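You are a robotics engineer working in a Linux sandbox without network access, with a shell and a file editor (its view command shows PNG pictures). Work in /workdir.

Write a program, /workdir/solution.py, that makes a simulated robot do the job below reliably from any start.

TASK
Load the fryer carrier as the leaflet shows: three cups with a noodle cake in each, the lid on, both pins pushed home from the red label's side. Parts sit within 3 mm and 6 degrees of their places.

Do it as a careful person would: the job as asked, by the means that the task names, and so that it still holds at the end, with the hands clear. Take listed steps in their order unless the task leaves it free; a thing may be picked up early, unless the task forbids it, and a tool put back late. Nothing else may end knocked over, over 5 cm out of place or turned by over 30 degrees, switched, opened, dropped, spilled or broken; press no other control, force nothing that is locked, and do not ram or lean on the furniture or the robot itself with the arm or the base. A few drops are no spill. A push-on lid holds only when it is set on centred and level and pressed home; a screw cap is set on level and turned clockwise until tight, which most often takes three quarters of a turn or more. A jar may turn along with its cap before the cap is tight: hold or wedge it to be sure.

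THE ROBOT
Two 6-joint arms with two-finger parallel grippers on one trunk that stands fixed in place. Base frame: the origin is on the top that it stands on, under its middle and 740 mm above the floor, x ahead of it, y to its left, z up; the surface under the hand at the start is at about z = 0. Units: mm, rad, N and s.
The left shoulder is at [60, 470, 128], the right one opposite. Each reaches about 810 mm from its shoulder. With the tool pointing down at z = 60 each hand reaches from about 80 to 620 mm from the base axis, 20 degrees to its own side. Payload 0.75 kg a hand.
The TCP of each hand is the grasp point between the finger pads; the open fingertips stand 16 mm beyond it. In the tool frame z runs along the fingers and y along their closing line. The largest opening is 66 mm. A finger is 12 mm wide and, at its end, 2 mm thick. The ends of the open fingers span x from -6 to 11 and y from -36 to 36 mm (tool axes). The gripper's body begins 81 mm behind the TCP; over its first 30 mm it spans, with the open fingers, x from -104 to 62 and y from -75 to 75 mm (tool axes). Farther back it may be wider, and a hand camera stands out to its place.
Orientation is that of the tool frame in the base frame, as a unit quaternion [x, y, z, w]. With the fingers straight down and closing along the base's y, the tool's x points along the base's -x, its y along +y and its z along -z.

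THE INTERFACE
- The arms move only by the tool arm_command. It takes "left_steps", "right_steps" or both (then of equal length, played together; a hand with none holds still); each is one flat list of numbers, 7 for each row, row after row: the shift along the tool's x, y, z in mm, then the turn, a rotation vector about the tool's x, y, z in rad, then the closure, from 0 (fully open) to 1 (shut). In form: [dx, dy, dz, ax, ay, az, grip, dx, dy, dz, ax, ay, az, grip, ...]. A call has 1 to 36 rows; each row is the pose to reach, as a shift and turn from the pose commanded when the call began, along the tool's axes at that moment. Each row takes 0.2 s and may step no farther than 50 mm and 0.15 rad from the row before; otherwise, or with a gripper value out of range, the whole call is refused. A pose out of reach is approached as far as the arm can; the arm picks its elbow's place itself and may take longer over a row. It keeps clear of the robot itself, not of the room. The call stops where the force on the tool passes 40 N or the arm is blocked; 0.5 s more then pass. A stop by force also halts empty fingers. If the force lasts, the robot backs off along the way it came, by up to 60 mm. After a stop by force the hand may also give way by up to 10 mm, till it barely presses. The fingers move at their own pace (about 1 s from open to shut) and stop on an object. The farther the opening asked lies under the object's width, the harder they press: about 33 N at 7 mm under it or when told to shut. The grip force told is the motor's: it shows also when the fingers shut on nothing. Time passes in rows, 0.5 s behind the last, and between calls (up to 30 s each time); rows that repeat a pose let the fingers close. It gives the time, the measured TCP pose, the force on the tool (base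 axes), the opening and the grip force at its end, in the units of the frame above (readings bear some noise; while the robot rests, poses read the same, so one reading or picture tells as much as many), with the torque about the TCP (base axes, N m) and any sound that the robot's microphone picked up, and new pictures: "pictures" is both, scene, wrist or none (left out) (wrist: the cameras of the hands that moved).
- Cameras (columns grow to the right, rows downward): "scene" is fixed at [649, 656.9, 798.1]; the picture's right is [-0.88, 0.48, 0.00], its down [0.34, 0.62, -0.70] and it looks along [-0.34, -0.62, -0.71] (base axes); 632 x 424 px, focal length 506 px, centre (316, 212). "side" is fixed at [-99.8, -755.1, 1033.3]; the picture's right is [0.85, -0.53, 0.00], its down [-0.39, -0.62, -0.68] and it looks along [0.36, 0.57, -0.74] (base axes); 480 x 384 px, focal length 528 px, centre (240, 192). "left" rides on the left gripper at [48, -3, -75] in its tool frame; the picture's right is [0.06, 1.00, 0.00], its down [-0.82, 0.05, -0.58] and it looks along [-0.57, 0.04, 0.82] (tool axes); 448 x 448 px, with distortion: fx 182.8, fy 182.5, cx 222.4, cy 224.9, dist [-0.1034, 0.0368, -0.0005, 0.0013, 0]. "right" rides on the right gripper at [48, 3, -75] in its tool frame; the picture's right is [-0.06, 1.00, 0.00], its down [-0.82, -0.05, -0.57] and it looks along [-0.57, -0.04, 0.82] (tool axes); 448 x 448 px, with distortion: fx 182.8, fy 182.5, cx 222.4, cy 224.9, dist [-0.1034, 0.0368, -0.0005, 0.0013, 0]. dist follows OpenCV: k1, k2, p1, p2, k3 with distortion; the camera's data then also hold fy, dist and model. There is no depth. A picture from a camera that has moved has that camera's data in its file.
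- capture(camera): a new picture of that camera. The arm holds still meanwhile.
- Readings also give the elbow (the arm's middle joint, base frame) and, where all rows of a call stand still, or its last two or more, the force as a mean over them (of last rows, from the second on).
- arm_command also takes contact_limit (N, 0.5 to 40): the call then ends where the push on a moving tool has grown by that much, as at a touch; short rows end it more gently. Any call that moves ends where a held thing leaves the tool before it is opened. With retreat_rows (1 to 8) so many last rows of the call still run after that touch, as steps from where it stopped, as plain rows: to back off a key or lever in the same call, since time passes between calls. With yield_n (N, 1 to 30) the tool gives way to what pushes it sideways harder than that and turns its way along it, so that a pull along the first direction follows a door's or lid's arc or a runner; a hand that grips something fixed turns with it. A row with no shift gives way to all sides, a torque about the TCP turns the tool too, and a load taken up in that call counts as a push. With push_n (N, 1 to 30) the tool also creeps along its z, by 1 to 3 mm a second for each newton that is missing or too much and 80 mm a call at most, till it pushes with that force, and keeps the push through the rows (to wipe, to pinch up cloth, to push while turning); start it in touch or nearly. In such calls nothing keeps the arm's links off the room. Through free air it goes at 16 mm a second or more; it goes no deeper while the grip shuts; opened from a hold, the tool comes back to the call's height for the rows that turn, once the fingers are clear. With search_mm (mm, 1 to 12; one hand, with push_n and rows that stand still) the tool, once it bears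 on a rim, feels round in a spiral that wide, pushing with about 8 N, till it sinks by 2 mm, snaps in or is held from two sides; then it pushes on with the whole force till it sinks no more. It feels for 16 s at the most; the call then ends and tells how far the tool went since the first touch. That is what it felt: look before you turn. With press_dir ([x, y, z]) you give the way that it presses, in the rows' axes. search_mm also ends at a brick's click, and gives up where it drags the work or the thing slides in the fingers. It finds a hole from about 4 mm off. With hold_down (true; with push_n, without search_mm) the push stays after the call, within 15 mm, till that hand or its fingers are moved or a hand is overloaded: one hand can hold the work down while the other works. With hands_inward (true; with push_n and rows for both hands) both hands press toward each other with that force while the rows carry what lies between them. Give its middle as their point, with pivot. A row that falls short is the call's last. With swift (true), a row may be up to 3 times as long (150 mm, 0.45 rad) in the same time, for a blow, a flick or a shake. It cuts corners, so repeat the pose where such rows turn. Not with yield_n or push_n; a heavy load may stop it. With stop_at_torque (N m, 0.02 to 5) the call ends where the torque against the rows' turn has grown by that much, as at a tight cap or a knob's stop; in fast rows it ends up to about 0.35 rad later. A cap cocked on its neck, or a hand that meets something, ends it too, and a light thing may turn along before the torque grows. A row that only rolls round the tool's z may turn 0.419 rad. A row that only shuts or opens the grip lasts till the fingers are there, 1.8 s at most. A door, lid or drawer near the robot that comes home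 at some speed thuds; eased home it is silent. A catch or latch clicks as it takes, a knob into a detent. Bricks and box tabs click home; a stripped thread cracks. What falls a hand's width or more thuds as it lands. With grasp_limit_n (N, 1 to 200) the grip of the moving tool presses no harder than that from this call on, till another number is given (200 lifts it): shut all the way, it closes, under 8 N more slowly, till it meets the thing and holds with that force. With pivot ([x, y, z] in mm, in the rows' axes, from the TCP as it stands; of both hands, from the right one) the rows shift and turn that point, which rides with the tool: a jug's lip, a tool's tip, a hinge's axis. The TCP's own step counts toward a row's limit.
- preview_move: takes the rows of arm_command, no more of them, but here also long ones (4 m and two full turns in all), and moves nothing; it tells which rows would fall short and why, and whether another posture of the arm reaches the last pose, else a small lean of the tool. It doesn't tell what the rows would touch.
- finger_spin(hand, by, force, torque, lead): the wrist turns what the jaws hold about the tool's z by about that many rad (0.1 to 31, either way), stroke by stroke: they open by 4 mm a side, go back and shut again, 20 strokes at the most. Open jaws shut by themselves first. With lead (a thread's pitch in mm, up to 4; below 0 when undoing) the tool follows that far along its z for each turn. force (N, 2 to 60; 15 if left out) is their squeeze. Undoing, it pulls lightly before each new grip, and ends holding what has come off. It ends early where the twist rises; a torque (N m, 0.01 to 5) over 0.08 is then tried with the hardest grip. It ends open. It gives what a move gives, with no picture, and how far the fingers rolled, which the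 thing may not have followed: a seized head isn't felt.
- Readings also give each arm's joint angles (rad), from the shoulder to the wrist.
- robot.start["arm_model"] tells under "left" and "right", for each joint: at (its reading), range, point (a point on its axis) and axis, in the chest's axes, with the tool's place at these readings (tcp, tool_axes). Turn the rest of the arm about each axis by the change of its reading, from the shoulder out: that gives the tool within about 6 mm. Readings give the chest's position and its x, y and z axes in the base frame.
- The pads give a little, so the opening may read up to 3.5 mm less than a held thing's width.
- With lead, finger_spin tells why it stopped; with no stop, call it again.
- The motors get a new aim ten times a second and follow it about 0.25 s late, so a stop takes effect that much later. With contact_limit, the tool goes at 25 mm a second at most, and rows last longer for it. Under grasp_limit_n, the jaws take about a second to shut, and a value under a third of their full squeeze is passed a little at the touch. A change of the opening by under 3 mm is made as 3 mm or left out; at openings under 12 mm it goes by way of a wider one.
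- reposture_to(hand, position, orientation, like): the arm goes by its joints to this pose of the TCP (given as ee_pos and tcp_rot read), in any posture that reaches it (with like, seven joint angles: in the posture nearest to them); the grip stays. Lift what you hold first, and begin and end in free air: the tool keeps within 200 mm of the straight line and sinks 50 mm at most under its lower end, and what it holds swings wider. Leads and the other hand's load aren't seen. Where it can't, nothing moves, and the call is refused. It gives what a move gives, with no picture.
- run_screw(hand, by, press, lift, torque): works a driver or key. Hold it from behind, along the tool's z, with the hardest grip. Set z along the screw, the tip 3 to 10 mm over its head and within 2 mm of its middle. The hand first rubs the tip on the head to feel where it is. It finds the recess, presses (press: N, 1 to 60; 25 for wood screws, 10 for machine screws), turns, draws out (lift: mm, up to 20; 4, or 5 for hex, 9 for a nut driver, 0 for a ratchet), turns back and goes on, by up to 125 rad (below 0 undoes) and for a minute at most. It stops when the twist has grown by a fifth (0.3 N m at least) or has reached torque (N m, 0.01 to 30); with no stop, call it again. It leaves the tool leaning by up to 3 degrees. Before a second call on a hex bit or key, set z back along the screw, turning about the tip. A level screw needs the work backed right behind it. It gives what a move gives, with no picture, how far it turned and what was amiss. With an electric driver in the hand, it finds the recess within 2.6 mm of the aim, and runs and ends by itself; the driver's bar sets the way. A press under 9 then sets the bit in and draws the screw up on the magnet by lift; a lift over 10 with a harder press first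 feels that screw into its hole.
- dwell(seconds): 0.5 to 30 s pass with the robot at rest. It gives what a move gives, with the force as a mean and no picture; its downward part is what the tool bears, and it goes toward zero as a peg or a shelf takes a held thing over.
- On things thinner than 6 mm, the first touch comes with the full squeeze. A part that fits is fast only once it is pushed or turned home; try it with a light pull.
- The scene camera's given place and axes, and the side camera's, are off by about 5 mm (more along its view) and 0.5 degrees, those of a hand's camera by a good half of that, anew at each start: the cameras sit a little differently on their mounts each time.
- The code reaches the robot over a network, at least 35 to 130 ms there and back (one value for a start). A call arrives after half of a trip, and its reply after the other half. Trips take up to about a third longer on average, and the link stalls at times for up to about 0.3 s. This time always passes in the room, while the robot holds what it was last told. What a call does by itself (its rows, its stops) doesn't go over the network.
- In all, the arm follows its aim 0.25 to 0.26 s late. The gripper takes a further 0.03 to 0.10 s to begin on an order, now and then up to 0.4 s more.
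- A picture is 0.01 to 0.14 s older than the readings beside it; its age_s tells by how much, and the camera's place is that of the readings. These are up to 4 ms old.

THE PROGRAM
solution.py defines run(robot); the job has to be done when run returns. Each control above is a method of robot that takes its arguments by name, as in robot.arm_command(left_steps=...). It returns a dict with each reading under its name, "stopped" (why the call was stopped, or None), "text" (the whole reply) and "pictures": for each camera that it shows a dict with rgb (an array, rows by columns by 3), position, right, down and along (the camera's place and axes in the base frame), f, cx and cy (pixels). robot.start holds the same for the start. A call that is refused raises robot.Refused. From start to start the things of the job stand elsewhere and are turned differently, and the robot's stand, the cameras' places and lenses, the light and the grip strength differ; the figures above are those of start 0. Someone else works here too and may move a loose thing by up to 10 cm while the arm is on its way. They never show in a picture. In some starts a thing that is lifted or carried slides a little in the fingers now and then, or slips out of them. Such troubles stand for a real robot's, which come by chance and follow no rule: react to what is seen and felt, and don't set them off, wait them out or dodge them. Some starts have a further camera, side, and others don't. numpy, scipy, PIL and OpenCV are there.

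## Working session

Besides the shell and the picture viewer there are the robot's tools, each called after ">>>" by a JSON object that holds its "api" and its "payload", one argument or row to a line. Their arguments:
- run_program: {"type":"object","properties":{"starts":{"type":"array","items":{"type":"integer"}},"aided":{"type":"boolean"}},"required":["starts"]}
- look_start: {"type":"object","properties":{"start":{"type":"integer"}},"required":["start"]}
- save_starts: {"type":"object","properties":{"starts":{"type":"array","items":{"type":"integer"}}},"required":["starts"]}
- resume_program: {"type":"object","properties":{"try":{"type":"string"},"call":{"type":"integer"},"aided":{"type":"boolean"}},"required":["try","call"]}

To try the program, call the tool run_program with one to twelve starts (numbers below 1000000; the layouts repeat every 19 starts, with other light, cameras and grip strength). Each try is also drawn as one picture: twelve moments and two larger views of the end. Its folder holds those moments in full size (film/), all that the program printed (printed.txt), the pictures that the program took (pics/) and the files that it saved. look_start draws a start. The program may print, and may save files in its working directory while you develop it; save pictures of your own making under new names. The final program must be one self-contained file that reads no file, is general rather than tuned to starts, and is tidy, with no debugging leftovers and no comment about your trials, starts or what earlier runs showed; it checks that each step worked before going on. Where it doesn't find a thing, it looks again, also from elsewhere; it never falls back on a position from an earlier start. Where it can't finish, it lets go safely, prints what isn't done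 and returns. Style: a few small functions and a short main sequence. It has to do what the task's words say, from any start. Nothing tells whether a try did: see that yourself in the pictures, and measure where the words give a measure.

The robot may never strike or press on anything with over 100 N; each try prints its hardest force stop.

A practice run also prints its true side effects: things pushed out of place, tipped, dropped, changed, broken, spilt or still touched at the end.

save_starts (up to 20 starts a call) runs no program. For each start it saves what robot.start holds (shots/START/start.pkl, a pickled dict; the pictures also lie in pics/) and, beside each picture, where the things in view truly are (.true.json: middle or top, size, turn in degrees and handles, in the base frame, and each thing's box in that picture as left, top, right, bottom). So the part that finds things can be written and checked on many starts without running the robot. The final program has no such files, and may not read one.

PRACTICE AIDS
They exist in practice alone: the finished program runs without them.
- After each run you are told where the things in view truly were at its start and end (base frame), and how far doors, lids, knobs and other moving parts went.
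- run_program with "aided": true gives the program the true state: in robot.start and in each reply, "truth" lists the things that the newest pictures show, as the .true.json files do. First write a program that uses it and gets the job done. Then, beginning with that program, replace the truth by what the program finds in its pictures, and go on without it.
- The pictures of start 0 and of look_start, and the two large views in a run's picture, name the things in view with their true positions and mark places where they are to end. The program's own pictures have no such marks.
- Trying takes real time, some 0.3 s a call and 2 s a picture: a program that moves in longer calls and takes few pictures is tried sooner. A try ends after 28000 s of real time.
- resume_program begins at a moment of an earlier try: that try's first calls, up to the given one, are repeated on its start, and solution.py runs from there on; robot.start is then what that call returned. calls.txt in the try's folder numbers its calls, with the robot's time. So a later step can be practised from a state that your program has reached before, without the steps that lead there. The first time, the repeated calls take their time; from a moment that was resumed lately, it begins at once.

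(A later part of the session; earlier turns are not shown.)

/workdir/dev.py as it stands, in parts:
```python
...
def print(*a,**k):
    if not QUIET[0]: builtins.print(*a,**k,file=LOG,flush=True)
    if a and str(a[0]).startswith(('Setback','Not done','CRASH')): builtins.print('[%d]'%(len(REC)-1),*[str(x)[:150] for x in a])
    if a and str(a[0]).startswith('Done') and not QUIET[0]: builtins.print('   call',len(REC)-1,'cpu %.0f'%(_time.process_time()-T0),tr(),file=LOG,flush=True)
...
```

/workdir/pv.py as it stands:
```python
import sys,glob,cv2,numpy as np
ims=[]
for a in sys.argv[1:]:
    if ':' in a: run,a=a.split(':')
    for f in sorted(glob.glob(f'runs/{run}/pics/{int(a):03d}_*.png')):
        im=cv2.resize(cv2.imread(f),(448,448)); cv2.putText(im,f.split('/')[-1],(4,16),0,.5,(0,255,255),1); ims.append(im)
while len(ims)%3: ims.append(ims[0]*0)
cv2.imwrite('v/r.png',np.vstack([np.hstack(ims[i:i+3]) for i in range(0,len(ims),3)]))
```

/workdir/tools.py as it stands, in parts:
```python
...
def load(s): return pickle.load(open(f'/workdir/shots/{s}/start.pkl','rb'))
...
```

View /workdir/v/r.png

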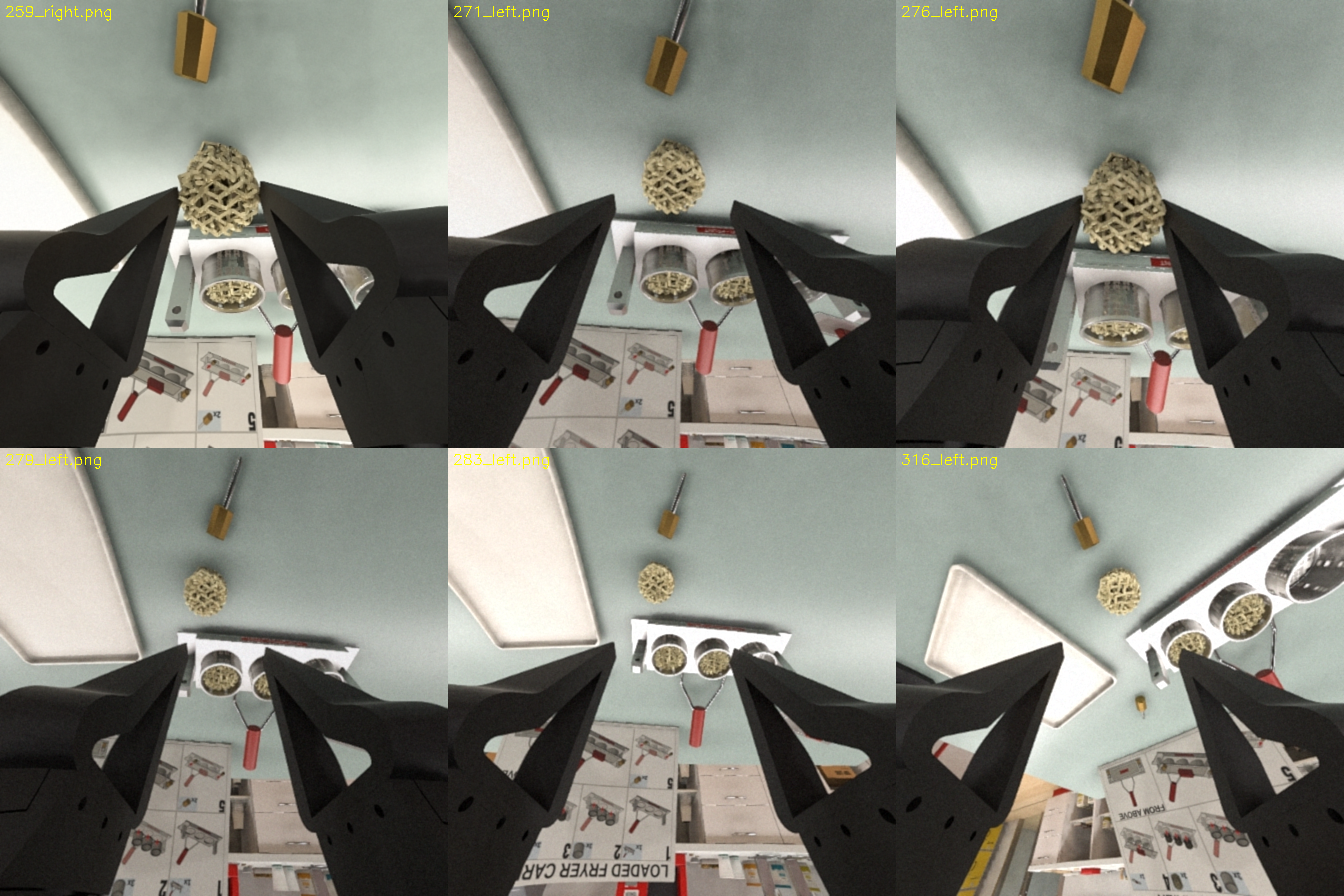

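```bash
cd /workdir && python3 pv.py 083_start245:282 284 290 346 350 352 355 359 367; cat oc.py; cat dev.py
```

```text
import glob,re,numpy as np,sys
seqs=[];E=[]
for d in sorted(sum([glob.glob('runs/'+p) for p in sys.argv[1:]],[])):
    try: L=open(d+'/log.txt').read().split('\n')
    except: continue
    cur=[]
    for l in L:
        if l.startswith('  OFF'):
            v=[float(x) for x in re.findall(r'-?\d+\.\d*',l)]
            cur.append(v); E.append(np.subtract(v[1:3],v[3:5]))
        if l.startswith('Done: cake') and cur: seqs.append(np.array(cur)); cur=[]
E=np.array(E); E=E[np.linalg.norm(E,axis=1)<6]
print(len(seqs),'meas-truth mean',E.mean(0),'sd',E.std(0),'less rounding',np.sqrt(E.var(0)-1/6))
print('first',np.histogram([s[0,0] for s in seqs],[0,.6,1.05,1.2,1.45,1.7,2.1,2.6,4])[0])
print('after a drag',np.histogram([x for s in seqs for x in s[1:,0]],[0,.6,1.05,1.2,1.45,1.7,2.1,2.6,4])[0])
print('drags',np.bincount([len(s)-1 for s in seqs]))
F=np.array([s[-1] for s in seqs]); print('final truth',np.unique(np.round(np.hypot(F[:,3],F[:,4]),1),return_counts=True))
print('final truth sd less rounding',np.sqrt((F[np.hypot(F[:,3],F[:,4])<6,3:5]**2).mean()-1/6))
# ---- development aids
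import pickle, time as _time, builtins, sys, os, inspect
REC=[]; OVER=[0]; QUIET=[False]; MOVES=[]; CAMS={}; TRUTH=[None]; CELL=[None]
LOG=open('log.txt','w'); T0=_time.process_time()
def print(*a,**k):
    if not QUIET[0]: builtins.print(*a,**k,file=LOG,flush=True)
    if a and str(a[0]).startswith(('Setback','Not done','CRASH')): builtins.print('[%d]'%(len(REC)-1),*[str(x)[:150] for x in a])
    if a and str(a[0]).startswith('Done') and not QUIET[0]: builtins.print('   call',len(REC)-1,'cpu %.0f'%(_time.process_time()-T0),tr(),file=LOG,flush=True)
def tr(): return ' '.join('%s(%d,%d,%d|%d,%d)'%(t['name'][-4:].strip(),*t['centre'],t['yaw'],t['tilt']) for t in TRUTH[0] or [] if t['centre'][2]>24 and 'leaf' not in t['name'])
class Tap:
    def __init__(s,robot):
        s.robot=robot; s.start=robot.start; s.Refused=robot.Refused; s.n=0; s.pre=[]
        if robot.start.get('time_s',1)>0.01 and os.path.exists('/workdir/resume.txt'):
            run,n=open('/workdir/resume.txt').read().split()
            s.pre=pickle.load(open(f'/workdir/runs/{run}/rec.pkl','rb'))[:int(n)+1]; s.start=s.pre[0][2]
        if os.path.exists('/workdir/restart.txt'): s.start=pickle.load(open('/workdir/shots/%s/start.pkl'%open('/workdir/restart.txt').read().strip(),'rb'))
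        REC.append(('start',{},s.start)); TRUTH[0]=s.start.get('truth')
    def __getattr__(s,name):
        f=getattr(s.robot,name)
        def call(**k):
            s.n+=1; QUIET[0]=s.n<len(s.pre)
            if QUIET[0]: assert s.pre[s.n][0]==name,('desync',s.n)
            r=s.pre[s.n][2] if QUIET[0] else f(**k); REC.append((name,k,r))
            if r.get('truth') and r.get('pictures'): TRUTH[0]=r['truth']
            x=[l[:200] for l in r['text'].split('\n') if not l.startswith(('left_','right_','chest','time','truth','left joints','right joints','pictures','stops so far','taken'))]
            if x or r['stopped']: print('   [%d]'%s.n,x or r['stopped'])
            return r
        return call
np.set_printoptions(precision=1,suppress=True,linewidth=200)
def show(e): return '%s %s'%(np.round(e[:3],1),np.round(np.degrees(e[3:]),1))
_follow=Arm.follow
def follow_logged(self,course):
    q0,p0=self.joints,self.play.copy()
    try: _follow(self,course)
    finally: MOVES.append((len(REC)-1,self.side,q0,p0,np.array(course),self.joints,self.softness(self.joints)))
Arm.follow=follow_logged
_settle=Arm.settle
def settle_logged(self,pose,*a,**k):
    n=len(REC); r=_settle(self,pose,*a,**k); print('  settle',r,len(REC)-n,show(gap_between(self.pose(),pose))); return r
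Arm.settle=settle_logged
_fing=Arm.set_fingers
def fing_logged(self,o,*a):
    _fing(self,o,*a)
    if o==0 or abs(self.gap-o)>2: print('  fingers [%d]'%(len(REC)-1),self.side,o,self.gap,self.cell.reply[self.side+'_finger_force'])
Arm.set_fingers=fing_logged
_lower=lower
def lower(arm,pose,*a):
    n=len(REC); r=_lower(arm,pose,*a); print('  lower [%d]'%(len(REC)-1),r,len(REC)-n,show(gap_between(arm.pose(),pose)),arm.cell.reply[arm.side+'_force']); return r
_feel=feel_in
def feel_in(arm,pose):
    n=len(REC); r=_feel(arm,pose); print('  feel [%d]'%(len(REC)-1),r,len(REC)-n,show(gap_between(arm.pose(),pose)),arm.cell.reply[arm.side+'_force']); return r
_feed=feed_pin
def feed_pin(cell,way,y,lift):
    r=_feed(cell,way,y,lift); print('  feed [%d]'%(len(REC)-1),lift,'%.1f'%r); return r
_across=look_across
def look_across(cell,arm):
    p=arm.load.pose(); _across(cell,arm); q=arm.load.pose(); T=[t for t in TRUTH[0] or [] if 'pin' in t['name'] and norm(t['centre']-p[:3,3])<30]
    print('  across [%d]'%(len(REC)-1),'z,slope %.1f %.1f -> %.1f %.1f'%(carry(p,(17,0,0))[2],np.degrees(p[2,0]),carry(q,(17,0,0))[2],np.degrees(q[2,0])),[(t['centre'][2],t['tilt']) for t in T])
_chk=check_load
def check_load(cell,arm,view,*a):
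    g=arm.grasped; _chk(cell,arm,view,*a); e=step_of(inv(PINCH)@arm.load.seat@inv(g)@PINCH)
    print('  load [%d]'%(len(REC)-1),arm.load.kind.name,'ref' if a else 'TURNED' if g is not arm.grasped else '',show(e))
_ys=yellow_share
def yellow_share(view,cake,*a):
    r=_ys(view,cake,*a); print('  yellow',len(a),'%.2f'%r); return r
def entry_truth(arm,tag):
    if not (arm.load and arm.load.kind in (CAKE,CUP) and TRUTH[0]): return
    cell=arm.cell; cell.robot.capture(camera=arm.side); p=carry(arm.load.pose(),(0,0,18 if arm.load.kind is CAKE else 23)); C=cell.carrier.pose()
    near=lambda w:min([t for t in TRUTH[0] if w in t['name']],key=lambda t:norm((t['centre']-p)[:2]),default=None)
    y=min(WELLS,key=lambda y:norm((carry(C,(0,y,0))-p)[:2])); me=near('noodle' if arm.load.kind is CAKE else 'cup')
    if not me or not near('fryer') or not near('cup'): return
    well=carry(truth_pose(near('fryer'))[1],(0,y,0)); tgt=np.array(near('cup')['centre']) if arm.load.kind is CAKE else well
    ty=arm.pose()[:2,1]; ty/=norm(ty); M=np.array([[-ty[1],ty[0]],ty])
    print('  ENTRY',tag,arm.load.kind.name,arm.side,'%.2f'%np.arccos(-arm.pose()[2,2]),*['%.1f'%v for v in (*M@(p-carry(C,(0,y,0)))[:2],*M@(me['centre']-tgt)[:2],*M@(tgt-well)[:2],me['centre'][2]-p[2],me['tilt'])])
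def settle_entry(self,pose,*a,**k):
    r=settle_logged(self,pose,*a,**k)
    if a[1:]==(10,): entry_truth(self,'a')
    return r
Arm.settle=settle_entry
_oc=off_centre
def off_centre(cell,view,cup):
    r=_oc(cell,view,cup); p=carry(cup.pose(),(0,0,23))
    T=[min([t for t in TRUTH[0] or [] if x in t['name']],key=lambda t:norm(t['centre']-p),default={'centre':p})['centre'] for x in ('noodle','cup')]
    print('  OFF [%d]'%(len(REC)-1),'%.1f'%norm(r),(cup.pose()[:3,:3]@r)[:2],np.subtract(*T)[:2]); return r
_pe=pin_effort
def pin_effort(cell,posts,shift):
    r=_pe(cell,posts,shift); print('  pin_effort',shift,'%.1f'%r); return r
_pick=pick
def pick(cell,plan):
    g=plan.thing.pose()@plan.grip
    print('PICK [%d]'%(len(REC)-1),plan.thing.kind.name,plan.way.arm.side,'cost %.1f'%plan.cost,g[:3,3],'pitch %.2f'%np.arccos(-g[2,2]),plan.way.arm.solve(g)); return _pick(cell,plan)
_capture=Cell.capture
def capture_logged(self,c):
    v=_capture(self,c); v.call=len(REC)-1; return v
Cell.capture=capture_logged
_fit=View.fit
def fit_logged(self,outline_at,layer,guess,cov):
    f=_fit(self,outline_at,layer,guess,cov)
    fr=sys._getframe(1); th=fr.f_locals.get('thing'); name=th.kind.name if th else '-'
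    cam=self.camera(); OVER[0]+=1; call=getattr(self,'call',0); CAMS[call]=cam
    print('  fit %d [%d] %s %s %.2f len %d moved %s at %s'%(OVER[0],call,fr.f_code.co_name[:4],name,f.score,f.length,show(gap_between(cam@f.pose,cam@guess)),np.round((cam@f.pose)[:3,3],1)))
    if QUIET[0]: return f
    im=cv2.resize(self.picture['rgb'],None,fx=2,fy=2,interpolation=cv2.INTER_CUBIC)
    o=outline_at(f.pose); X=carry(f.pose,o[:,:3])
    for u in self.project(X[self.shows(X)]): cv2.circle(im,tuple(int(v) for v in np.round(u*2+.5)),1,(255,0,255),-1)
    cv2.putText(im,'%d %s %.2f'%(OVER[0],name,f.score),(5,25),0,.8,(255,255,0),2)
    os.makedirs('ov',exist_ok=True); cv2.imwrite('ov/%03d.jpg'%OVER[0],im[:700,:,::-1] if self.arm else im[:,:,::-1],[1,80])
    return f
View.fit=fit_logged
def truth_pose(t):
    n=t['name']; c=np.array(t['centre']); a=np.radians(t['yaw'])
    if 'fryer' in n: return CARRIER,flat(c[0],c[1],0,a+np.pi/2)@flat(-74.5,0)
    if 'cup' in n: return CUP,flat(c[0],c[1],c[2]-23)
    if 'noodle' in n: return CAKE,flat(c[0],c[1],c[2]-18)
    if 'lid' in n: return LID,flat(c[0],c[1],c[2]-15.5,a+np.pi/2)
    if 'pin' in n: return PIN,flat(c[0],c[1],c[2],a+np.pi/2)@flat(-17,0)
    if 'dish' in n: return DISH,flat(c[0],c[1],0,a+np.pi/2)
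    if 'leaflet' in n: return LEAFLET,flat(c[0],c[1],0,a+np.pi/2)
    return None,None
if os.path.exists('/workdir/stub_identify'):
    def identify(cell,views,kinds=None):
        T=[t for v in views for t in REC[v.call][2].get('truth',[])]
        for t in T[::-1]:
            k,p=truth_pose(t)
            free=[x for x in cell.things if x.kind is k and not x.found]
            if k in kinds and free and p[2,3]<12 and all(norm((o.pose()-p)[:2,3])>20 for o in cell.known(k)): free[0].put(p,4,3)
_confirm=confirm
def confirm(cell,views,thing,pose):
    q=QUIET[0]; QUIET[0]=q or thing.dropped
    r=_confirm(cell,views,thing,pose); QUIET[0]=q; T=[truth_pose(t) for v in views for t in REC[v.call][2].get('truth',[])] if len(REC)>1 else []
    e=min([(norm((thing.pose()-p)[:2,3]),np.degrees(yaw_of(thing.pose()@inv(p)))) for k,p in T if k is thing.kind],default=(-1,0))
    print('CONFIRM [%d]'%(len(REC)-1),thing.kind.name,thing.found,'sure' if r else '',pose[:2,3],thing.pose()[:2,3],'%.0f'%np.degrees(yaw_of(thing.pose())),'err %.1f %.0f'%e if thing.found else '','tilt %.1f'%thing.tilt); return r
_lo=looks_open
def looks_open(*a):
    r=_lo(*a); r and print('  open',a[2]>0,'%.1f'%r); return r
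def tip(arm,tag):
    if arm.load and arm.load.kind is PIN and arm.cell.other(arm).bracing:
        P=inv(arm.cell.carrier.pose())@arm.load.pose(); t=carry(P,(PIN_TIP,0,0)); t=t-(-8,np.sign(t[1])*112,HOLE)
        if abs(t[2])<11: print('  TIP [%d]'%(len(REC)-1),tag,t,np.degrees(P[1:3,0]),arm.cell.carrier.pose()[:3,:3].T@arm.cell.reply[arm.side+'_force'])
def follow_tip(self,c): follow_logged(self,c); tip(self,sys._getframe(2).f_code.co_name[:6])
Arm.follow=follow_tip
_run=run
if os.path.exists('/workdir/restart.txt'):
    _ready=get_ready
    def get_ready(cell): cell.reply=cell.robot.dwell(seconds=.5); _ready(cell)
_cell=Cell.__init__
def cell_init(self,r): _cell(self,r); CELL[0]=self
Cell.__init__=cell_init
def run(robot):
    try: _run(Tap(robot))
    except Exception:
        import traceback; print('CRASH',traceback.format_exc().strip().split('\n')[-1]); print(traceback.format_exc())
    finally:
        import resource; print('rss',resource.getrusage(0).ru_maxrss//1024)
        pickle.dump(REC,open('rec.pkl','wb')); pickle.dump((MOVES,CAMS,CELL[0].belief.state),open('moves.pkl','wb'))
if os.path.exists('/workdir/survey_only'):
    def _run(robot):
        cell=Cell(robot)
        for arm in cell.arms: find_fingers(cell, arm, View(robot.start["pictures"][arm.side], arm))
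        get_ready(cell)
```

View /workdir/v/r.png

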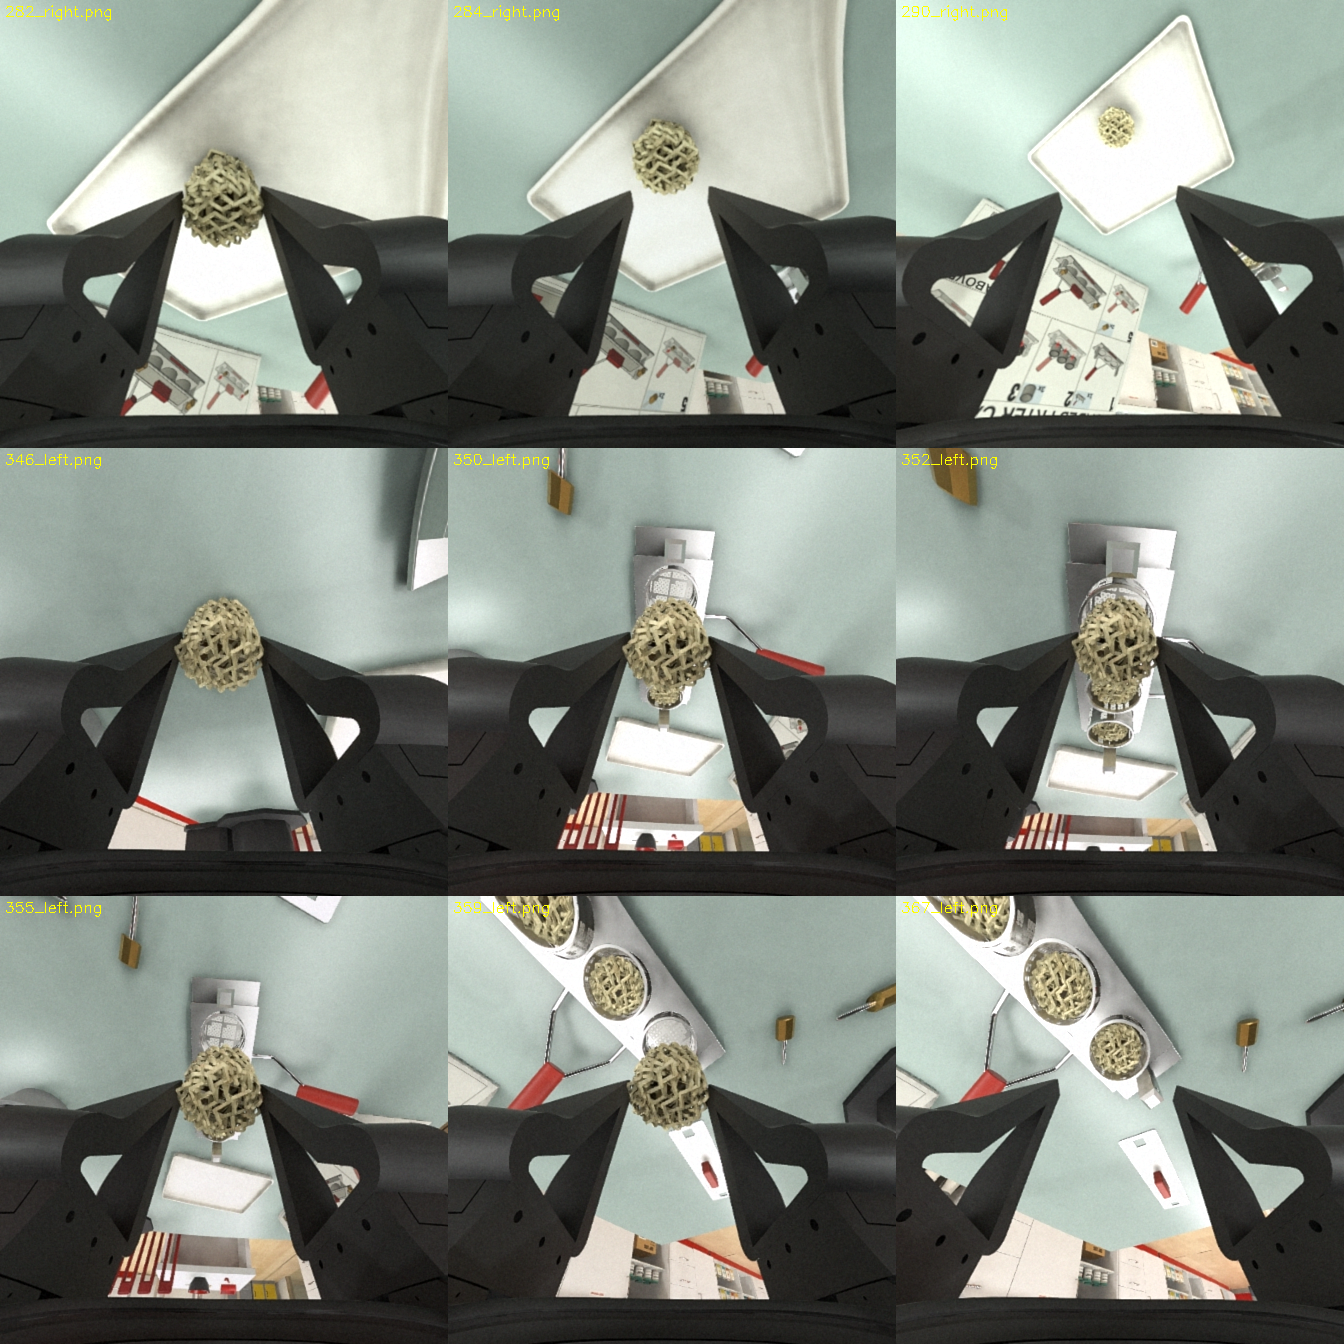

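```bash
cd /workdir && cat > sl.py <<'E'
import glob,re,sys,collections
for pat in sys.argv[1:]:
    picks=collections.Counter(); slips=collections.Counter(); where=[]
    for d in sorted(glob.glob('runs/'+pat)):
        try: L=open(d+'/log.txt').read().split('\n')
        except: continue
        k=None;c0=0
        for l in L:
            if l.startswith('PICK'): k=l.split()[2]; picks[k]+=1; c0=int(l.split()[1][1:-1])
            if 'left the tool' in l and l.startswith('   ['): slips[k]+=1; where.append((d[5:],k,int(l.split()[0][1:-1])-c0))
    print(pat,{k:(slips[k],picks[k]) for k in picks}, [w for w in where if w[1]=='cake'])
E
python3 sl.py '04*' '05*' '06[0-3]*' '06[4-9]*' '07*' '08*'; ls runs | sed 's/_start/ /' | awk '{a[$1]=a[$1]" "$2} END{for(k in a) print k,a[k]}' | sort | tail -24; grep -n "def set_fingers" -A22 src/p4_arm.py; cat rv.py; grep -n "GRASPS = " -A1 sol_062_clean.py
```

```text
04* {'cup': (0, 77), 'cake': (103, 147), 'lid': (0, 16), 'pin': (2, 46)} [('044_start121', 'cake', 10), ('044_start121', 'cake', 13), ('044_start123', 'cake', 10), ('044_start123', 'cake', 23), ('044_start123', 'cake', 11), ('044_start123', 'cake', 10), ('044_start123', 'cake', 11), ('044_start124', 'cake', 11), ('044_start124', 'cake', 11), ('044_start124', 'cake', 10), ('044_start125', 'cake', 10), ('044_start126', 'cake', 11), ('044_start126', 'cake', 14), ('044_start126', 'cake', 11), ('044_start126', 'cake', 12), ('044_start127', 'cake', 11), ('044_start127', 'cake', 11), ('044_start127', 'cake', 10), ('044_start127', 'cake', 11), ('044_start128', 'cake', 11), ('044_start130', 'cake', 23), ('044_start130', 'cake', 12), ('044_start130', 'cake', 10), ('045_start124', 'cake', 11), ('045_start124', 'cake', 11), ('045_start124', 'cake', 10), ('045_start124', 'cake', 12),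 ('045_start124', 'cake', 10), ('045_start124', 'cake', 10), ('045_start124', 'cake', 11), ('045_start124', 'cake', 10), ('045_start124', 'cake', 10), ('045_start124', 'cake', 10), ('045_start124', 'cake', 10), ('045_start124', 'cake', 10), ('045_start125', 'cake', 11), ('045_start125', 'cake', 10), ('045_start125', 'cake', 10), ('045_start125', 'cake', 10), ('045_start125', 'cake', 11), ('045_start125', 'cake', 10), ('045_start125', 'cake', 10), ('045_start125', 'cake', 11), ('045_start125', 'cake', 10), ('045_start127', 'cake', 12), ('045_start127', 'cake', 10), ('045_start127', 'cake', 10), ('045_start127', 'cake', 10), ('045_start127', 'cake', 11), ('045_start127', 'cake', 10), ('045_start127', 'cake', 10), ('045_start127', 'cake', 11), ('045_start127', 'cake', 11), ('045_start127', 'cake', 21), ('045_start128', 'cake', 12), ('045_start128', 'cake', 17), ('045_start128', 'cake', 10), ('045_start128', 'cake', 10), ('045_start128', 'cake', 11), ('045_start128', 'cake', 11), ('045_start128', 'cake', 10), ('045_start128', 'cake', 10), ('045_start128', 'cake', 12), ('046_start124', 'cake', 9), ('046_start124', 'cake', 10), ('046_start124', 'cake', 10), ('046_start124', 'cake', 10), ('046_start124', 'cake', 10), ('046_start124', 'cake', 10), ('046_start124', 'cake', 11), ('046_start124', 'cake', 10), ('046_start124', 'cake', 10), ('046_start124', 'cake', 10), ('046_start124', 'cake', 10), ('046_start124', 'cake', 11), ('046_start128', 'cake', 10), ('046_start128', 'cake', 12), ('046_start128', 'cake', 10), ('046_start128', 'cake', 10), ('047_start124', 'cake', 13), ('047_start124', 'cake', 12), ('047_start124', 'cake', 10), ('047_start127', 'cake', 10), ('047_start130', 'cake', 25), ('047_start130', 'cake', 11), ('047_start130', 'cake', 10), ('047_start130', 'cake', 12), ('048_start129',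 'cake', 11), ('048_start129', 'cake', 11), ('048_start131', 'cake', 11), ('048_start131', 'cake', 10), ('048_start131', 'cake', 11), ('048_start131', 'cake', 14), ('048_start132', 'cake', 10), ('048_start132', 'cake', 10), ('048_start135', 'cake', 11), ('048_start135', 'cake', 11), ('048_start135', 'cake', 11), ('048_start135', 'cake', 11), ('048_start135', 'cake', 12), ('048_start139', 'cake', 29), ('048_start149', 'cake', 12), ('048_start149', 'cake', 11)]
05* {'pin': (4, 104), 'cup': (6, 116), 'cake': (92, 125), 'lid': (1, 35)} [('051_start136', 'cake', 11), ('051_start136', 'cake', 10), ('051_start137', 'cake', 11), ('051_start137', 'cake', 12), ('051_start137', 'cake', 11), ('051_start138', 'cake', 13), ('051_start141', 'cake', 11), ('051_start141', 'cake', 10), ('051_start141', 'cake', 9), ('051_start142', 'cake', 10), ('051_start142', 'cake', 12), ('051_start142', 'cake', 25), ('051_start143', 'cake', 11), ('051_start143', 'cake', 10), ('051_start143', 'cake', 11), ('051_start144', 'cake', 12), ('051_start144', 'cake', 10), ('051_start144', 'cake', 10), ('051_start144', 'cake', 13), ('052_start145', 'cake', 11), ('052_start145', 'cake', 10), ('052_start145', 'cake', 12), ('052_start146', 'cake', 11), ('052_start146', 'cake', 11), ('052_start146', 'cake', 11), ('052_start147', 'cake', 44), ('052_start148', 'cake', 13), ('052_start148', 'cake', 10), ('052_start148', 'cake', 13), ('052_start150', 'cake', 13), ('052_start150', 'cake', 12), ('052_start150', 'cake', 10), ('052_start150', 'cake', 11), ('052_start151', 'cake', 10), ('052_start151', 'cake', 11), ('052_start154', 'cake', 11), ('052_start158', 'cake', 10), ('052_start158', 'cake', 11), ('052_start158', 'cake', 11), ('058_start153', 'cake', 11), ('058_start153', 'cake', 10), ('058_start153', 'cake', 11), ('058_start155',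 'cake', 12), ('058_start155', 'cake', 10), ('058_start155', 'cake', 11), ('058_start156', 'cake', 11), ('058_start156', 'cake', 10), ('058_start156', 'cake', 10), ('058_start157', 'cake', 11), ('058_start157', 'cake', 10), ('058_start157', 'cake', 10), ('058_start159', 'cake', 13), ('058_start159', 'cake', 10), ('058_start159', 'cake', 11), ('058_start159', 'cake', 12), ('058_start160', 'cake', 11), ('058_start160', 'cake', 12), ('058_start160', 'cake', 11), ('058_start161', 'cake', 12), ('058_start161', 'cake', 14), ('058_start161', 'cake', 10), ('058_start161', 'cake', 13), ('059_start162', 'cake', 11), ('059_start162', 'cake', 9), ('059_start162', 'cake', 10), ('059_start162', 'cake', 10), ('059_start163', 'cake', 13), ('059_start163', 'cake', 12), ('059_start164', 'cake', 13), ('059_start164', 'cake', 10), ('059_start164', 'cake', 11), ('059_start165', 'cake', 11), ('059_start165', 'cake', 29), ('059_start165', 'cake', 11), ('059_start165', 'cake', 13), ('059_start165', 'cake', 10), ('059_start165', 'cake', 11), ('059_start166', 'cake', 11), ('059_start166', 'cake', 10), ('059_start166', 'cake', 11), ('059_start166', 'cake', 11), ('059_start168', 'cake', 13), ('059_start168', 'cake', 10), ('059_start168', 'cake', 11), ('059_start168', 'cake', 11), ('059_start169', 'cake', 13), ('059_start169', 'cake', 11), ('059_start170', 'cake', 10), ('059_start173', 'cake', 14), ('059_start173', 'cake', 11), ('059_start173', 'cake', 11), ('059_start173', 'cake', 12)]
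06[0-3]* {'pin': (0, 59), 'cup': (2, 67), 'cake': (53, 77), 'lid': (0, 22)} [('061_start171', 'cake', 11), ('061_start171', 'cake', 10), ('061_start171', 'cake', 11), ('061_start172', 'cake', 13), ('061_start172', 'cake', 10), ('061_start172', 'cake', 11), ('061_start174', 'cake', 9), ('061_start175', 'cake', 11), ('061_start175', 'cake', 10), ('061_start175', 'cake', 11), ('061_start175', 'cake', 10), ('061_start176', 'cake', 11), ('061_start176', 'cake', 10), ('061_start176', 'cake', 10), ('061_start177', 'cake', 10), ('061_start177', 'cake', 12), ('061_start177', 'cake', 13), ('061_start177', 'cake', 11), ('061_start178', 'cake', 11), ('061_start178', 'cake', 12), ('061_start179', 'cake', 11), ('061_start179', 'cake', 10), ('061_start179', 'cake', 10), ('061_start187', 'cake', 12), ('061_start187', 'cake', 11), ('061_start187', 'cake', 11), ('061_start187', 'cake', 11), ('061_start192', 'cake', 11), ('061_start192', 'cake', 12), ('063_start209', 'cake', 14), ('063_start210', 'cake', 12), ('063_start210', 'cake', 12), ('063_start212', 'cake', 14), ('063_start212', 'cake', 11), ('063_start213', 'cake', 11), ('063_start213', 'cake', 10), ('063_start213', 'cake', 9), ('063_start213', 'cake', 12), ('063_start214', 'cake', 9), ('063_start214', 'cake', 12), ('063_start214', 'cake', 11), ('063_start215', 'cake', 12), ('063_start215', 'cake', 11), ('063_start215', 'cake', 12), ('063_start216', 'cake', 13), ('063_start216', 'cake', 10), ('063_start218', 'cake', 10), ('063_start218', 'cake', 13), ('063_start218', 'cake', 14), ('063_start218', 'cake', 9), ('063_start225', 'cake', 11), ('063_start225', 'cake', 11), ('063_start225', 'cake', 13)]
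06[4-9]* {'cup': (3, 37), 'cake': (35, 39), 'lid': (0, 10), 'pin': (1, 27)} [('064_start219', 'cake', 11), ('064_start219', 'cake', 12), ('064_start219', 'cake', 10), ('064_start220', 'cake', 12), ('064_start220', 'cake', 11), ('064_start220', 'cake', 11), ('064_start221', 'cake', 11), ('064_start221', 'cake', 10), ('064_start222', 'cake', 11), ('064_start222', 'cake', 11), ('064_start222', 'cake', 10), ('064_start222', 'cake', 13), ('064_start223', 'cake', 11), ('064_start223', 'cake', 11), ('064_start224', 'cake', 11), ('064_start224', 'cake', 11), ('064_start224', 'cake', 11), ('064_start226', 'cake', 11), ('064_start226', 'cake', 12), ('064_start226', 'cake', 11), ('064_start226', 'cake', 16), ('064_start227', 'cake', 11), ('064_start230', 'cake', 13), ('064_start230', 'cake', 12), ('064_start230', 'cake', 12), ('064_start230', 'cake', 11), ('064_start230', 'cake', 11), ('064_start230', 'cake', 14), ('064_start234', 'cake', 11), ('064_start234', 'cake', 23), ('064_start234', 'cake', 38), ('064_start234', 'cake', 40), ('064_start234', 'cake', 11), ('064_start234', 'cake', 12), ('064_start234', 'cake', 13)]
07* {} []
08* {'cup': (1, 33), 'cake': (19, 34), 'lid': (0, 11), 'pin': (0, 27)} [('082_start228', 'cake', 10), ('082_start229', 'cake', 11), ('082_start229', 'cake', 10), ('082_start229', 'cake', 10), ('082_start231', 'cake', 11), ('082_start231', 'cake', 10), ('082_start231', 'cake', 10), ('082_start233', 'cake', 13), ('082_start233', 'cake', 10), ('082_start233', 'cake', 11), ('082_start236', 'cake', 10), ('082_start236', 'cake', 12), ('082_start237', 'cake', 56), ('082_start237', 'cake', 12), ('082_start238', 'cake', 10), ('082_start238', 'cake', 13), ('082_start239', 'cake', 11), ('082_start239', 'cake', 11), ('082_start239', 'cake', 11)]
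060  173
061  171 172 174 175 176 177 178 179 187 192
062  200 201 202 203 204 205 206 207 208 211
063  209 210 212 213 214 215 216 217 218 225
064  219 220 221 222 223 224 226 227 230 234
065  227
066  227
067  227
068  227
069  227
070  227
071  227
072  227
073  227
074  227
075  227
076  227
077  227
078  227
079  227
080  227
081  227
082  228 229 231 232 233 235 236 237 238 239
083  240 241 242 243 244 245 246 247 248 249
182:    def set_fingers(self, opening, force=200):
183-        self.opening = opening
184-        if self.send([np.zeros(6)] * 4, grasp_limit_n=force):
185-            self.send([np.zeros(6)] * 3)
186-
187-
import sys,pickle,numpy as np,cv2
from tools import *
def rec(run): return pickle.load(open(f'/workdir/runs/{run}/rec.pkl','rb'))
if __name__=='__main__':
    R=rec(sys.argv[1]); ims=[]
    for k in sys.argv[2:]:
        n,a,r=R[int(k)]
        for c,p in r['pictures'].items():
            im=p['rgb'].copy()
            if c in('left','right'): im=up(im[90:340,80:370],1.6)
            cv2.putText(im,f'{k} {c}',(4,16),0,.5,(255,255,0),1); ims.append(im)
    save('v/r.png',grid(ims,3))
1140:GRASPS = {CUP: Grasp(33, 0, 49, 60, OPEN, 0, 22, 20), CAKE: Grasp(27, 0, 35, 42.8, OPEN, 41, 7.9, 46),
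1141-          LID: Grasp(17, np.pi / 2, 10, 21, 40, 0, 200, 31), PIN: Grasp(1.5, 0, 12, 23, 31, 0, 200, 0)}
```

```bash
cd /workdir && sed -i "s/if 'left the tool' in l and l.startswith('   \[')\(.*\)int(l.split()\[0\]\[1:-1\])-c0/if l.startswith('Setback') and ('left the tool' in l or 'slipped' in l)\1c0/" sl.py && python3 sl.py '05*' '06[0-3]*' '06[4-9]*' '08*' | cut -c1-600; sed -n 95,186p src/p4_arm.py; cat > cg.py <<'E'
import glob,sys,pickle,numpy as np
for d in sorted(sum([glob.glob('runs/'+p) for p in sys.argv[1:]],[])):
    R=pickle.load(open(d+'/rec.pkl','rb'))
    L=[l for l in open(d+'/log.txt') if l.startswith('  load') and 'cake ref' in l]
    out=[]
    for l in L:
        k=int(l.split()[1][1:-1]); side=R[k][1]['camera']
        out.append(side[0]+' '+'/'.join('%.1f:%.1f'%(R[j][2][side+'_finger_gap'],R[j][2][side+'_finger_force']) for j in (k-1,k+1,k+3)))
    print(d[-3:],' | '.join(out))
E
python3 cg.py '082*'; echo; python3 cg.py '064*'
```

```text
05* {'pin': (4, 104), 'cup': (6, 116), 'cake': (14, 125), 'lid': (1, 35)} [('051_start137', 'cake', 173), ('051_start138', 'cake', 188), ('051_start142', 'cake', 239), ('051_start144', 'cake', 199), ('052_start150', 'cake', 266), ('058_start157', 'cake', 229), ('058_start159', 'cake', 171), ('059_start162', 'cake', 143), ('059_start163', 'cake', 148), ('059_start164', 'cake', 146), ('059_start165', 'cake', 225), ('059_start165', 'cake', 298), ('059_start168', 'cake', 157), ('059_start173', 'cake', 198)]
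06[0-3]* {'pin': (0, 59), 'cup': (2, 67), 'cake': (9, 77), 'lid': (0, 22)} [('061_start172', 'cake', 139), ('061_start175', 'cake', 209), ('061_start177', 'cake', 213), ('063_start209', 'cake', 247), ('063_start210', 'cake', 204), ('063_start212', 'cake', 195), ('063_start213', 'cake', 209), ('063_start213', 'cake', 347), ('063_start225', 'cake', 153)]
06[4-9]* {'cup': (3, 37), 'cake': (10, 39), 'lid': (0, 10), 'pin': (1, 27)} [('064_start222', 'cake', 247), ('064_start230', 'cake', 149), ('064_start230', 'cake', 175), ('064_start230', 'cake', 200), ('064_start230', 'cake', 347), ('064_start234', 'cake', 140), ('064_start234', 'cake', 140), ('064_start234', 'cake', 140), ('064_start234', 'cake', 221), ('064_start234', 'cake', 281)]
08* {'cup': (1, 33), 'cake': (1, 34), 'lid': (0, 11), 'pin': (0, 27)} [('082_start238', 'cake', 236)]
            reached, jacobian, _ = self.chain(joints)
            step = np.linalg.solve(jacobian, gap_between(pose, reached))
            joints = joints + step * min(1, 0.4 / (abs(step).max() + 1e-12))
            if abs(step).max() < 1e-4:
                if near is None:
                    joints[5] = (joints[5] + np.pi) % (2 * np.pi) - np.pi
                joints = joints - self.error(joints - self.error(joints))
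                return joints if (joints > self.limits[:, 0]).all() and (joints < self.limits[:, 1]).all() else None
        return None

    def softness(self, joints):
        """How far the command lies beyond the joints: by their sag, and either way by their friction."""
        lever = abs(self.chain(joints)[1][2, 1]) / 300
        return np.array([(0, 15 - 17 * lever, 0, 0, -4, 0), (2.2, 6.5 + 7.5 * lever, 8, 2.5, 3.5, 3.5)]) / 1000

    def send(self, rows, **options):
        closure = float(np.clip(1 - self.opening / OPEN, 0, 1))
        numbers = [float(number) for row in rows for number in (*row, closure)]
        self.cell.moved_last = self
        self.cell.reply = self.cell.robot.arm_command(**{self.side + "_steps": numbers}, **options)
        return self.cell.reply["stopped"]

    def follow(self, course):
        """Run through joint readings, a row each."""
        while course:
            start = before = self.joints
            play, (sag, friction) = self.play, self.softness(start)
            back, rows = inv(self.chain(start + sag + play * friction)[0]), []
            while course and len(rows) < 34 and (not rows or norm(rows[-1][3:]) < 2.4):
                joints, course = course[0], course[1:]
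                play, (sag, friction) = np.clip(play + (joints - before) / 0.0012, -1, 1), self.softness(joints)
                target = step_of(back @ self.chain(joints + sag + play * friction)[0])
                last, before = rows[-1] if rows else np.zeros(6), joints
                parts = int(max(norm((target - last)[:3]) / 48, norm((target - last)[3:]) / 0.145)) + 1
                rows += list(np.linspace(last, target, parts + 1)[1:])
            stopped = self.send(rows + rows[-1:])
            moved, short = self.joints - start, (before - self.joints) / friction
            slid = (abs(moved) > 0.0025) & (moved * play > 0)
            self.play = np.clip(play + short * np.where(slid, 0.4, 1), -1, 1)
            self.belief.loosen(self.slot[:6], np.radians(0.06) * np.sqrt(abs(moved)))
            if stopped:
                self.play = np.zeros(6)
                raise Setback(f"the {self.side} arm {stopped}")

    def line_to(self, pose, pace):
        """The joint readings on the straight way to a pose, pace mm apart; None where it is out of reach."""
        start, course = self.pose(), [self.joints]
        way = gap_between(pose, start)
        count = int(max(norm(way[:3]) / pace, norm(way[3:]) / 0.1)) + 1
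        for share in np.arange(1, count + 1) / count:
            between = frame(turn=share * way[3:]) @ start
            between[:3, 3] = start[:3, 3] + share * way[:3]
            course.append(self.solve(between, course[-1]))
            if course[-1] is None:
                return None
        return course[1:]

    def slide(self, pose, pace=12.0):
        course = self.line_to(pose, pace)
        if not course:
            raise Setback("the way is out of reach")
        self.follow(course)

    def settle(self, pose, within, tries=8, point=(0, 0, 0)):
        """Go to the pose until a point of the tool is off by less than within, given along each base axis."""
        pose = self.lean_into_reach(pose)
        for _ in range(tries):
            miss = carry(pose, point) - carry(self.pose(), point)
            if norm(miss / within) < 1 and norm(gap_between(pose, self.pose())[3:]) < 0.025:
                return True
            self.slide(pose)
        return False

    def rise(self, height, pace=15.0):
        """Go up to a height: straight or, where the arm can't, by its shoulder."""
        pose = raised(self.pose(), height - self.pose()[2, 3])
        for _ in range(3):
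            if self.pose()[2, 3] < height - 12:
                by_shoulder = [self.joints - (0, 0.05 * k, 0, 0, 0, 0) for k in range(1, 5)]
                self.follow(self.line_to(pose, pace) or by_shoulder)

    def wiggle(self, radius):
        """Go round a small level circle, keeping whatever push the hand has."""
        pose, angles = self.pose(), np.linspace(0, 2 * np.pi, 10)
        poses = [flat(radius * np.cos(a), radius * np.sin(a)) @ pose for a in angles] + [pose]
        self.follow([joints for pose in poses if (joints := self.solve(pose, self.joints)) is not None])

    def set_fingers(self, opening, force=200):
        self.opening = opening
        if self.send([np.zeros(6)] * 4, grasp_limit_n=force):
            self.send([np.zeros(6)] * 3)

228 r 43.3:0.6/43.3:0.6/43.3:1.0 | r 42.9:1.0/42.9:1.1/42.9:0.3 | r 43.3:0.9/43.3:0.2/43.3:0.7
229 r 42.6:1.0/42.6:1.0/42.6:0.4 | r 42.9:0.9/42.9:0.8/42.9:1.1 | l 43.0:0.7/43.0:0.3/43.0:1.4
231 r 42.1:1.3/42.1:1.6/42.1:1.4 | r 42.1:1.5/42.1:1.6/42.1:1.2 | r 42.1:1.7/42.1:1.4/42.1:0.7
232 r 43.3:1.0/43.3:0.9/43.3:0.8 | r 43.3:0.6/43.3:1.1/43.3:0.6 | r 43.3:0.8/43.3:0.4/43.3:1.0
233 r 42.4:1.7/42.4:0.8/42.4:2.0 | r 42.1:1.4/42.4:1.2/42.4:1.7 | r 42.4:1.5/42.4:2.0/42.4:1.4
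235 r 43.3:0.6/43.3:1.0/43.3:0.3 | r 43.3:0.6/43.3:0.7/43.3:0.9 | r 43.3:1.1/43.3:0.7/43.3:1.4 | l 43.3:1.0/43.3:0.5/43.3:0.9
236 r 42.0:0.8/42.0:1.1/42.0:1.5 | r 42.0:1.1/42.0:1.1/42.0:0.7 | r 42.0:1.5/42.0:1.5/42.0:0.8
237 l 43.2:1.0/43.2:0.2/43.2:0.8 | r 43.2:0.5/43.2:1.0/43.2:0.6 | r 43.4:0.8/43.4:0.6/43.4:0.5 | l 43.2:0.3/43.2:0.7/43.2:1.4
238 r 43.3:0.8/43.3:1.1/43.3:0.8 | r 42.9:1.1/42.9:1.3/42.9:1.2 | r 43.3:0.8/43.3:1.0/43.3:1.0
239 r 41.5:2.1/41.5:1.8/41.5:2.3 | r 43.2:1.4/43.2:0.7/43.2:1.1 | r 42.0:2.0/41.8:2.2/41.8:1.5

219 r 40.8:2.8/40.8:0.9/40.8:0.7 | r 40.2:3.2/39.9:3.4/39.9:2.8 | r 40.5:1.0/40.5:0.9/40.5:0.7
220 r 40.6:1.6/40.6:1.2/40.6:1.6 | r 40.3:2.6/40.3:3.0/40.3:2.5 | r 40.1:3.4/40.1:3.3/40.1:3.0
221 r 39.9:3.1/39.9:2.7/39.9:2.7 | r 40.7:0.8/40.7:0.8/40.7:0.6 | r 41.0:2.8/41.0:2.7/41.0:2.2
222 r 40.5:2.5/40.5:2.4/40.5:2.2 | r 40.5:2.2/40.5:2.2/40.5:1.9 | r 40.5:1.7/40.5:2.3/40.5:1.9 | l 40.8:2.8/40.5:1.9/40.5:2.0
223 r 41.0:2.4/41.0:2.2/41.0:1.8 | r 40.6:1.1/40.6:1.9/40.6:1.4 | r 41.0:1.7/41.0:1.9/41.0:1.2 | l 40.8:2.1/40.8:1.9/40.8:2.3
224 r 40.2:3.1/40.2:3.2/40.2:3.2 | r 40.9:2.4/40.9:2.0/40.9:1.4 | r 40.2:3.3/40.2:2.7/40.2:2.7
226 r 40.1:2.9/40.1:2.9/40.1:3.0 | r 40.3:2.7/40.3:3.2/40.3:3.1 | r 40.8:1.2/40.8:1.0/40.8:1.3 | l 40.1:3.1/40.1:3.1/40.1:3.1
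227 r 40.6:1.3/40.6:0.6/40.6:0.9 | r 40.6:2.0/40.9:0.7/40.6:1.7 | r 40.9:1.7/40.9:1.9/40.9:0.9
230 r 40.7:2.7/40.3:2.3/40.3:2.4 | r 40.7:2.4/40.3:2.4/40.3:1.7 | r 40.7:2.8/40.3:2.1/40.3:2.0 | r 41.0:2.5/40.7:2.5/40.7:2.2 | l 41.0:2.6/40.7:2.9/40.7:2.0 | r 40.7:2.4/40.3:2.4/40.3:3.1 | l 40.3:1.9/40.3:2.0/40.3:2.2 | r 40.7:2.4/40.7:2.2/40.7:1.9
234 l 40.3:3.0/40.3:3.5/40.3:2.7 | r 40.6:2.1/40.3:1.1/40.3:0.9 | r 40.6:2.5/40.6:2.5/40.6:2.5 | r 40.6:3.2/40.6:2.1/40.6:2.5
```

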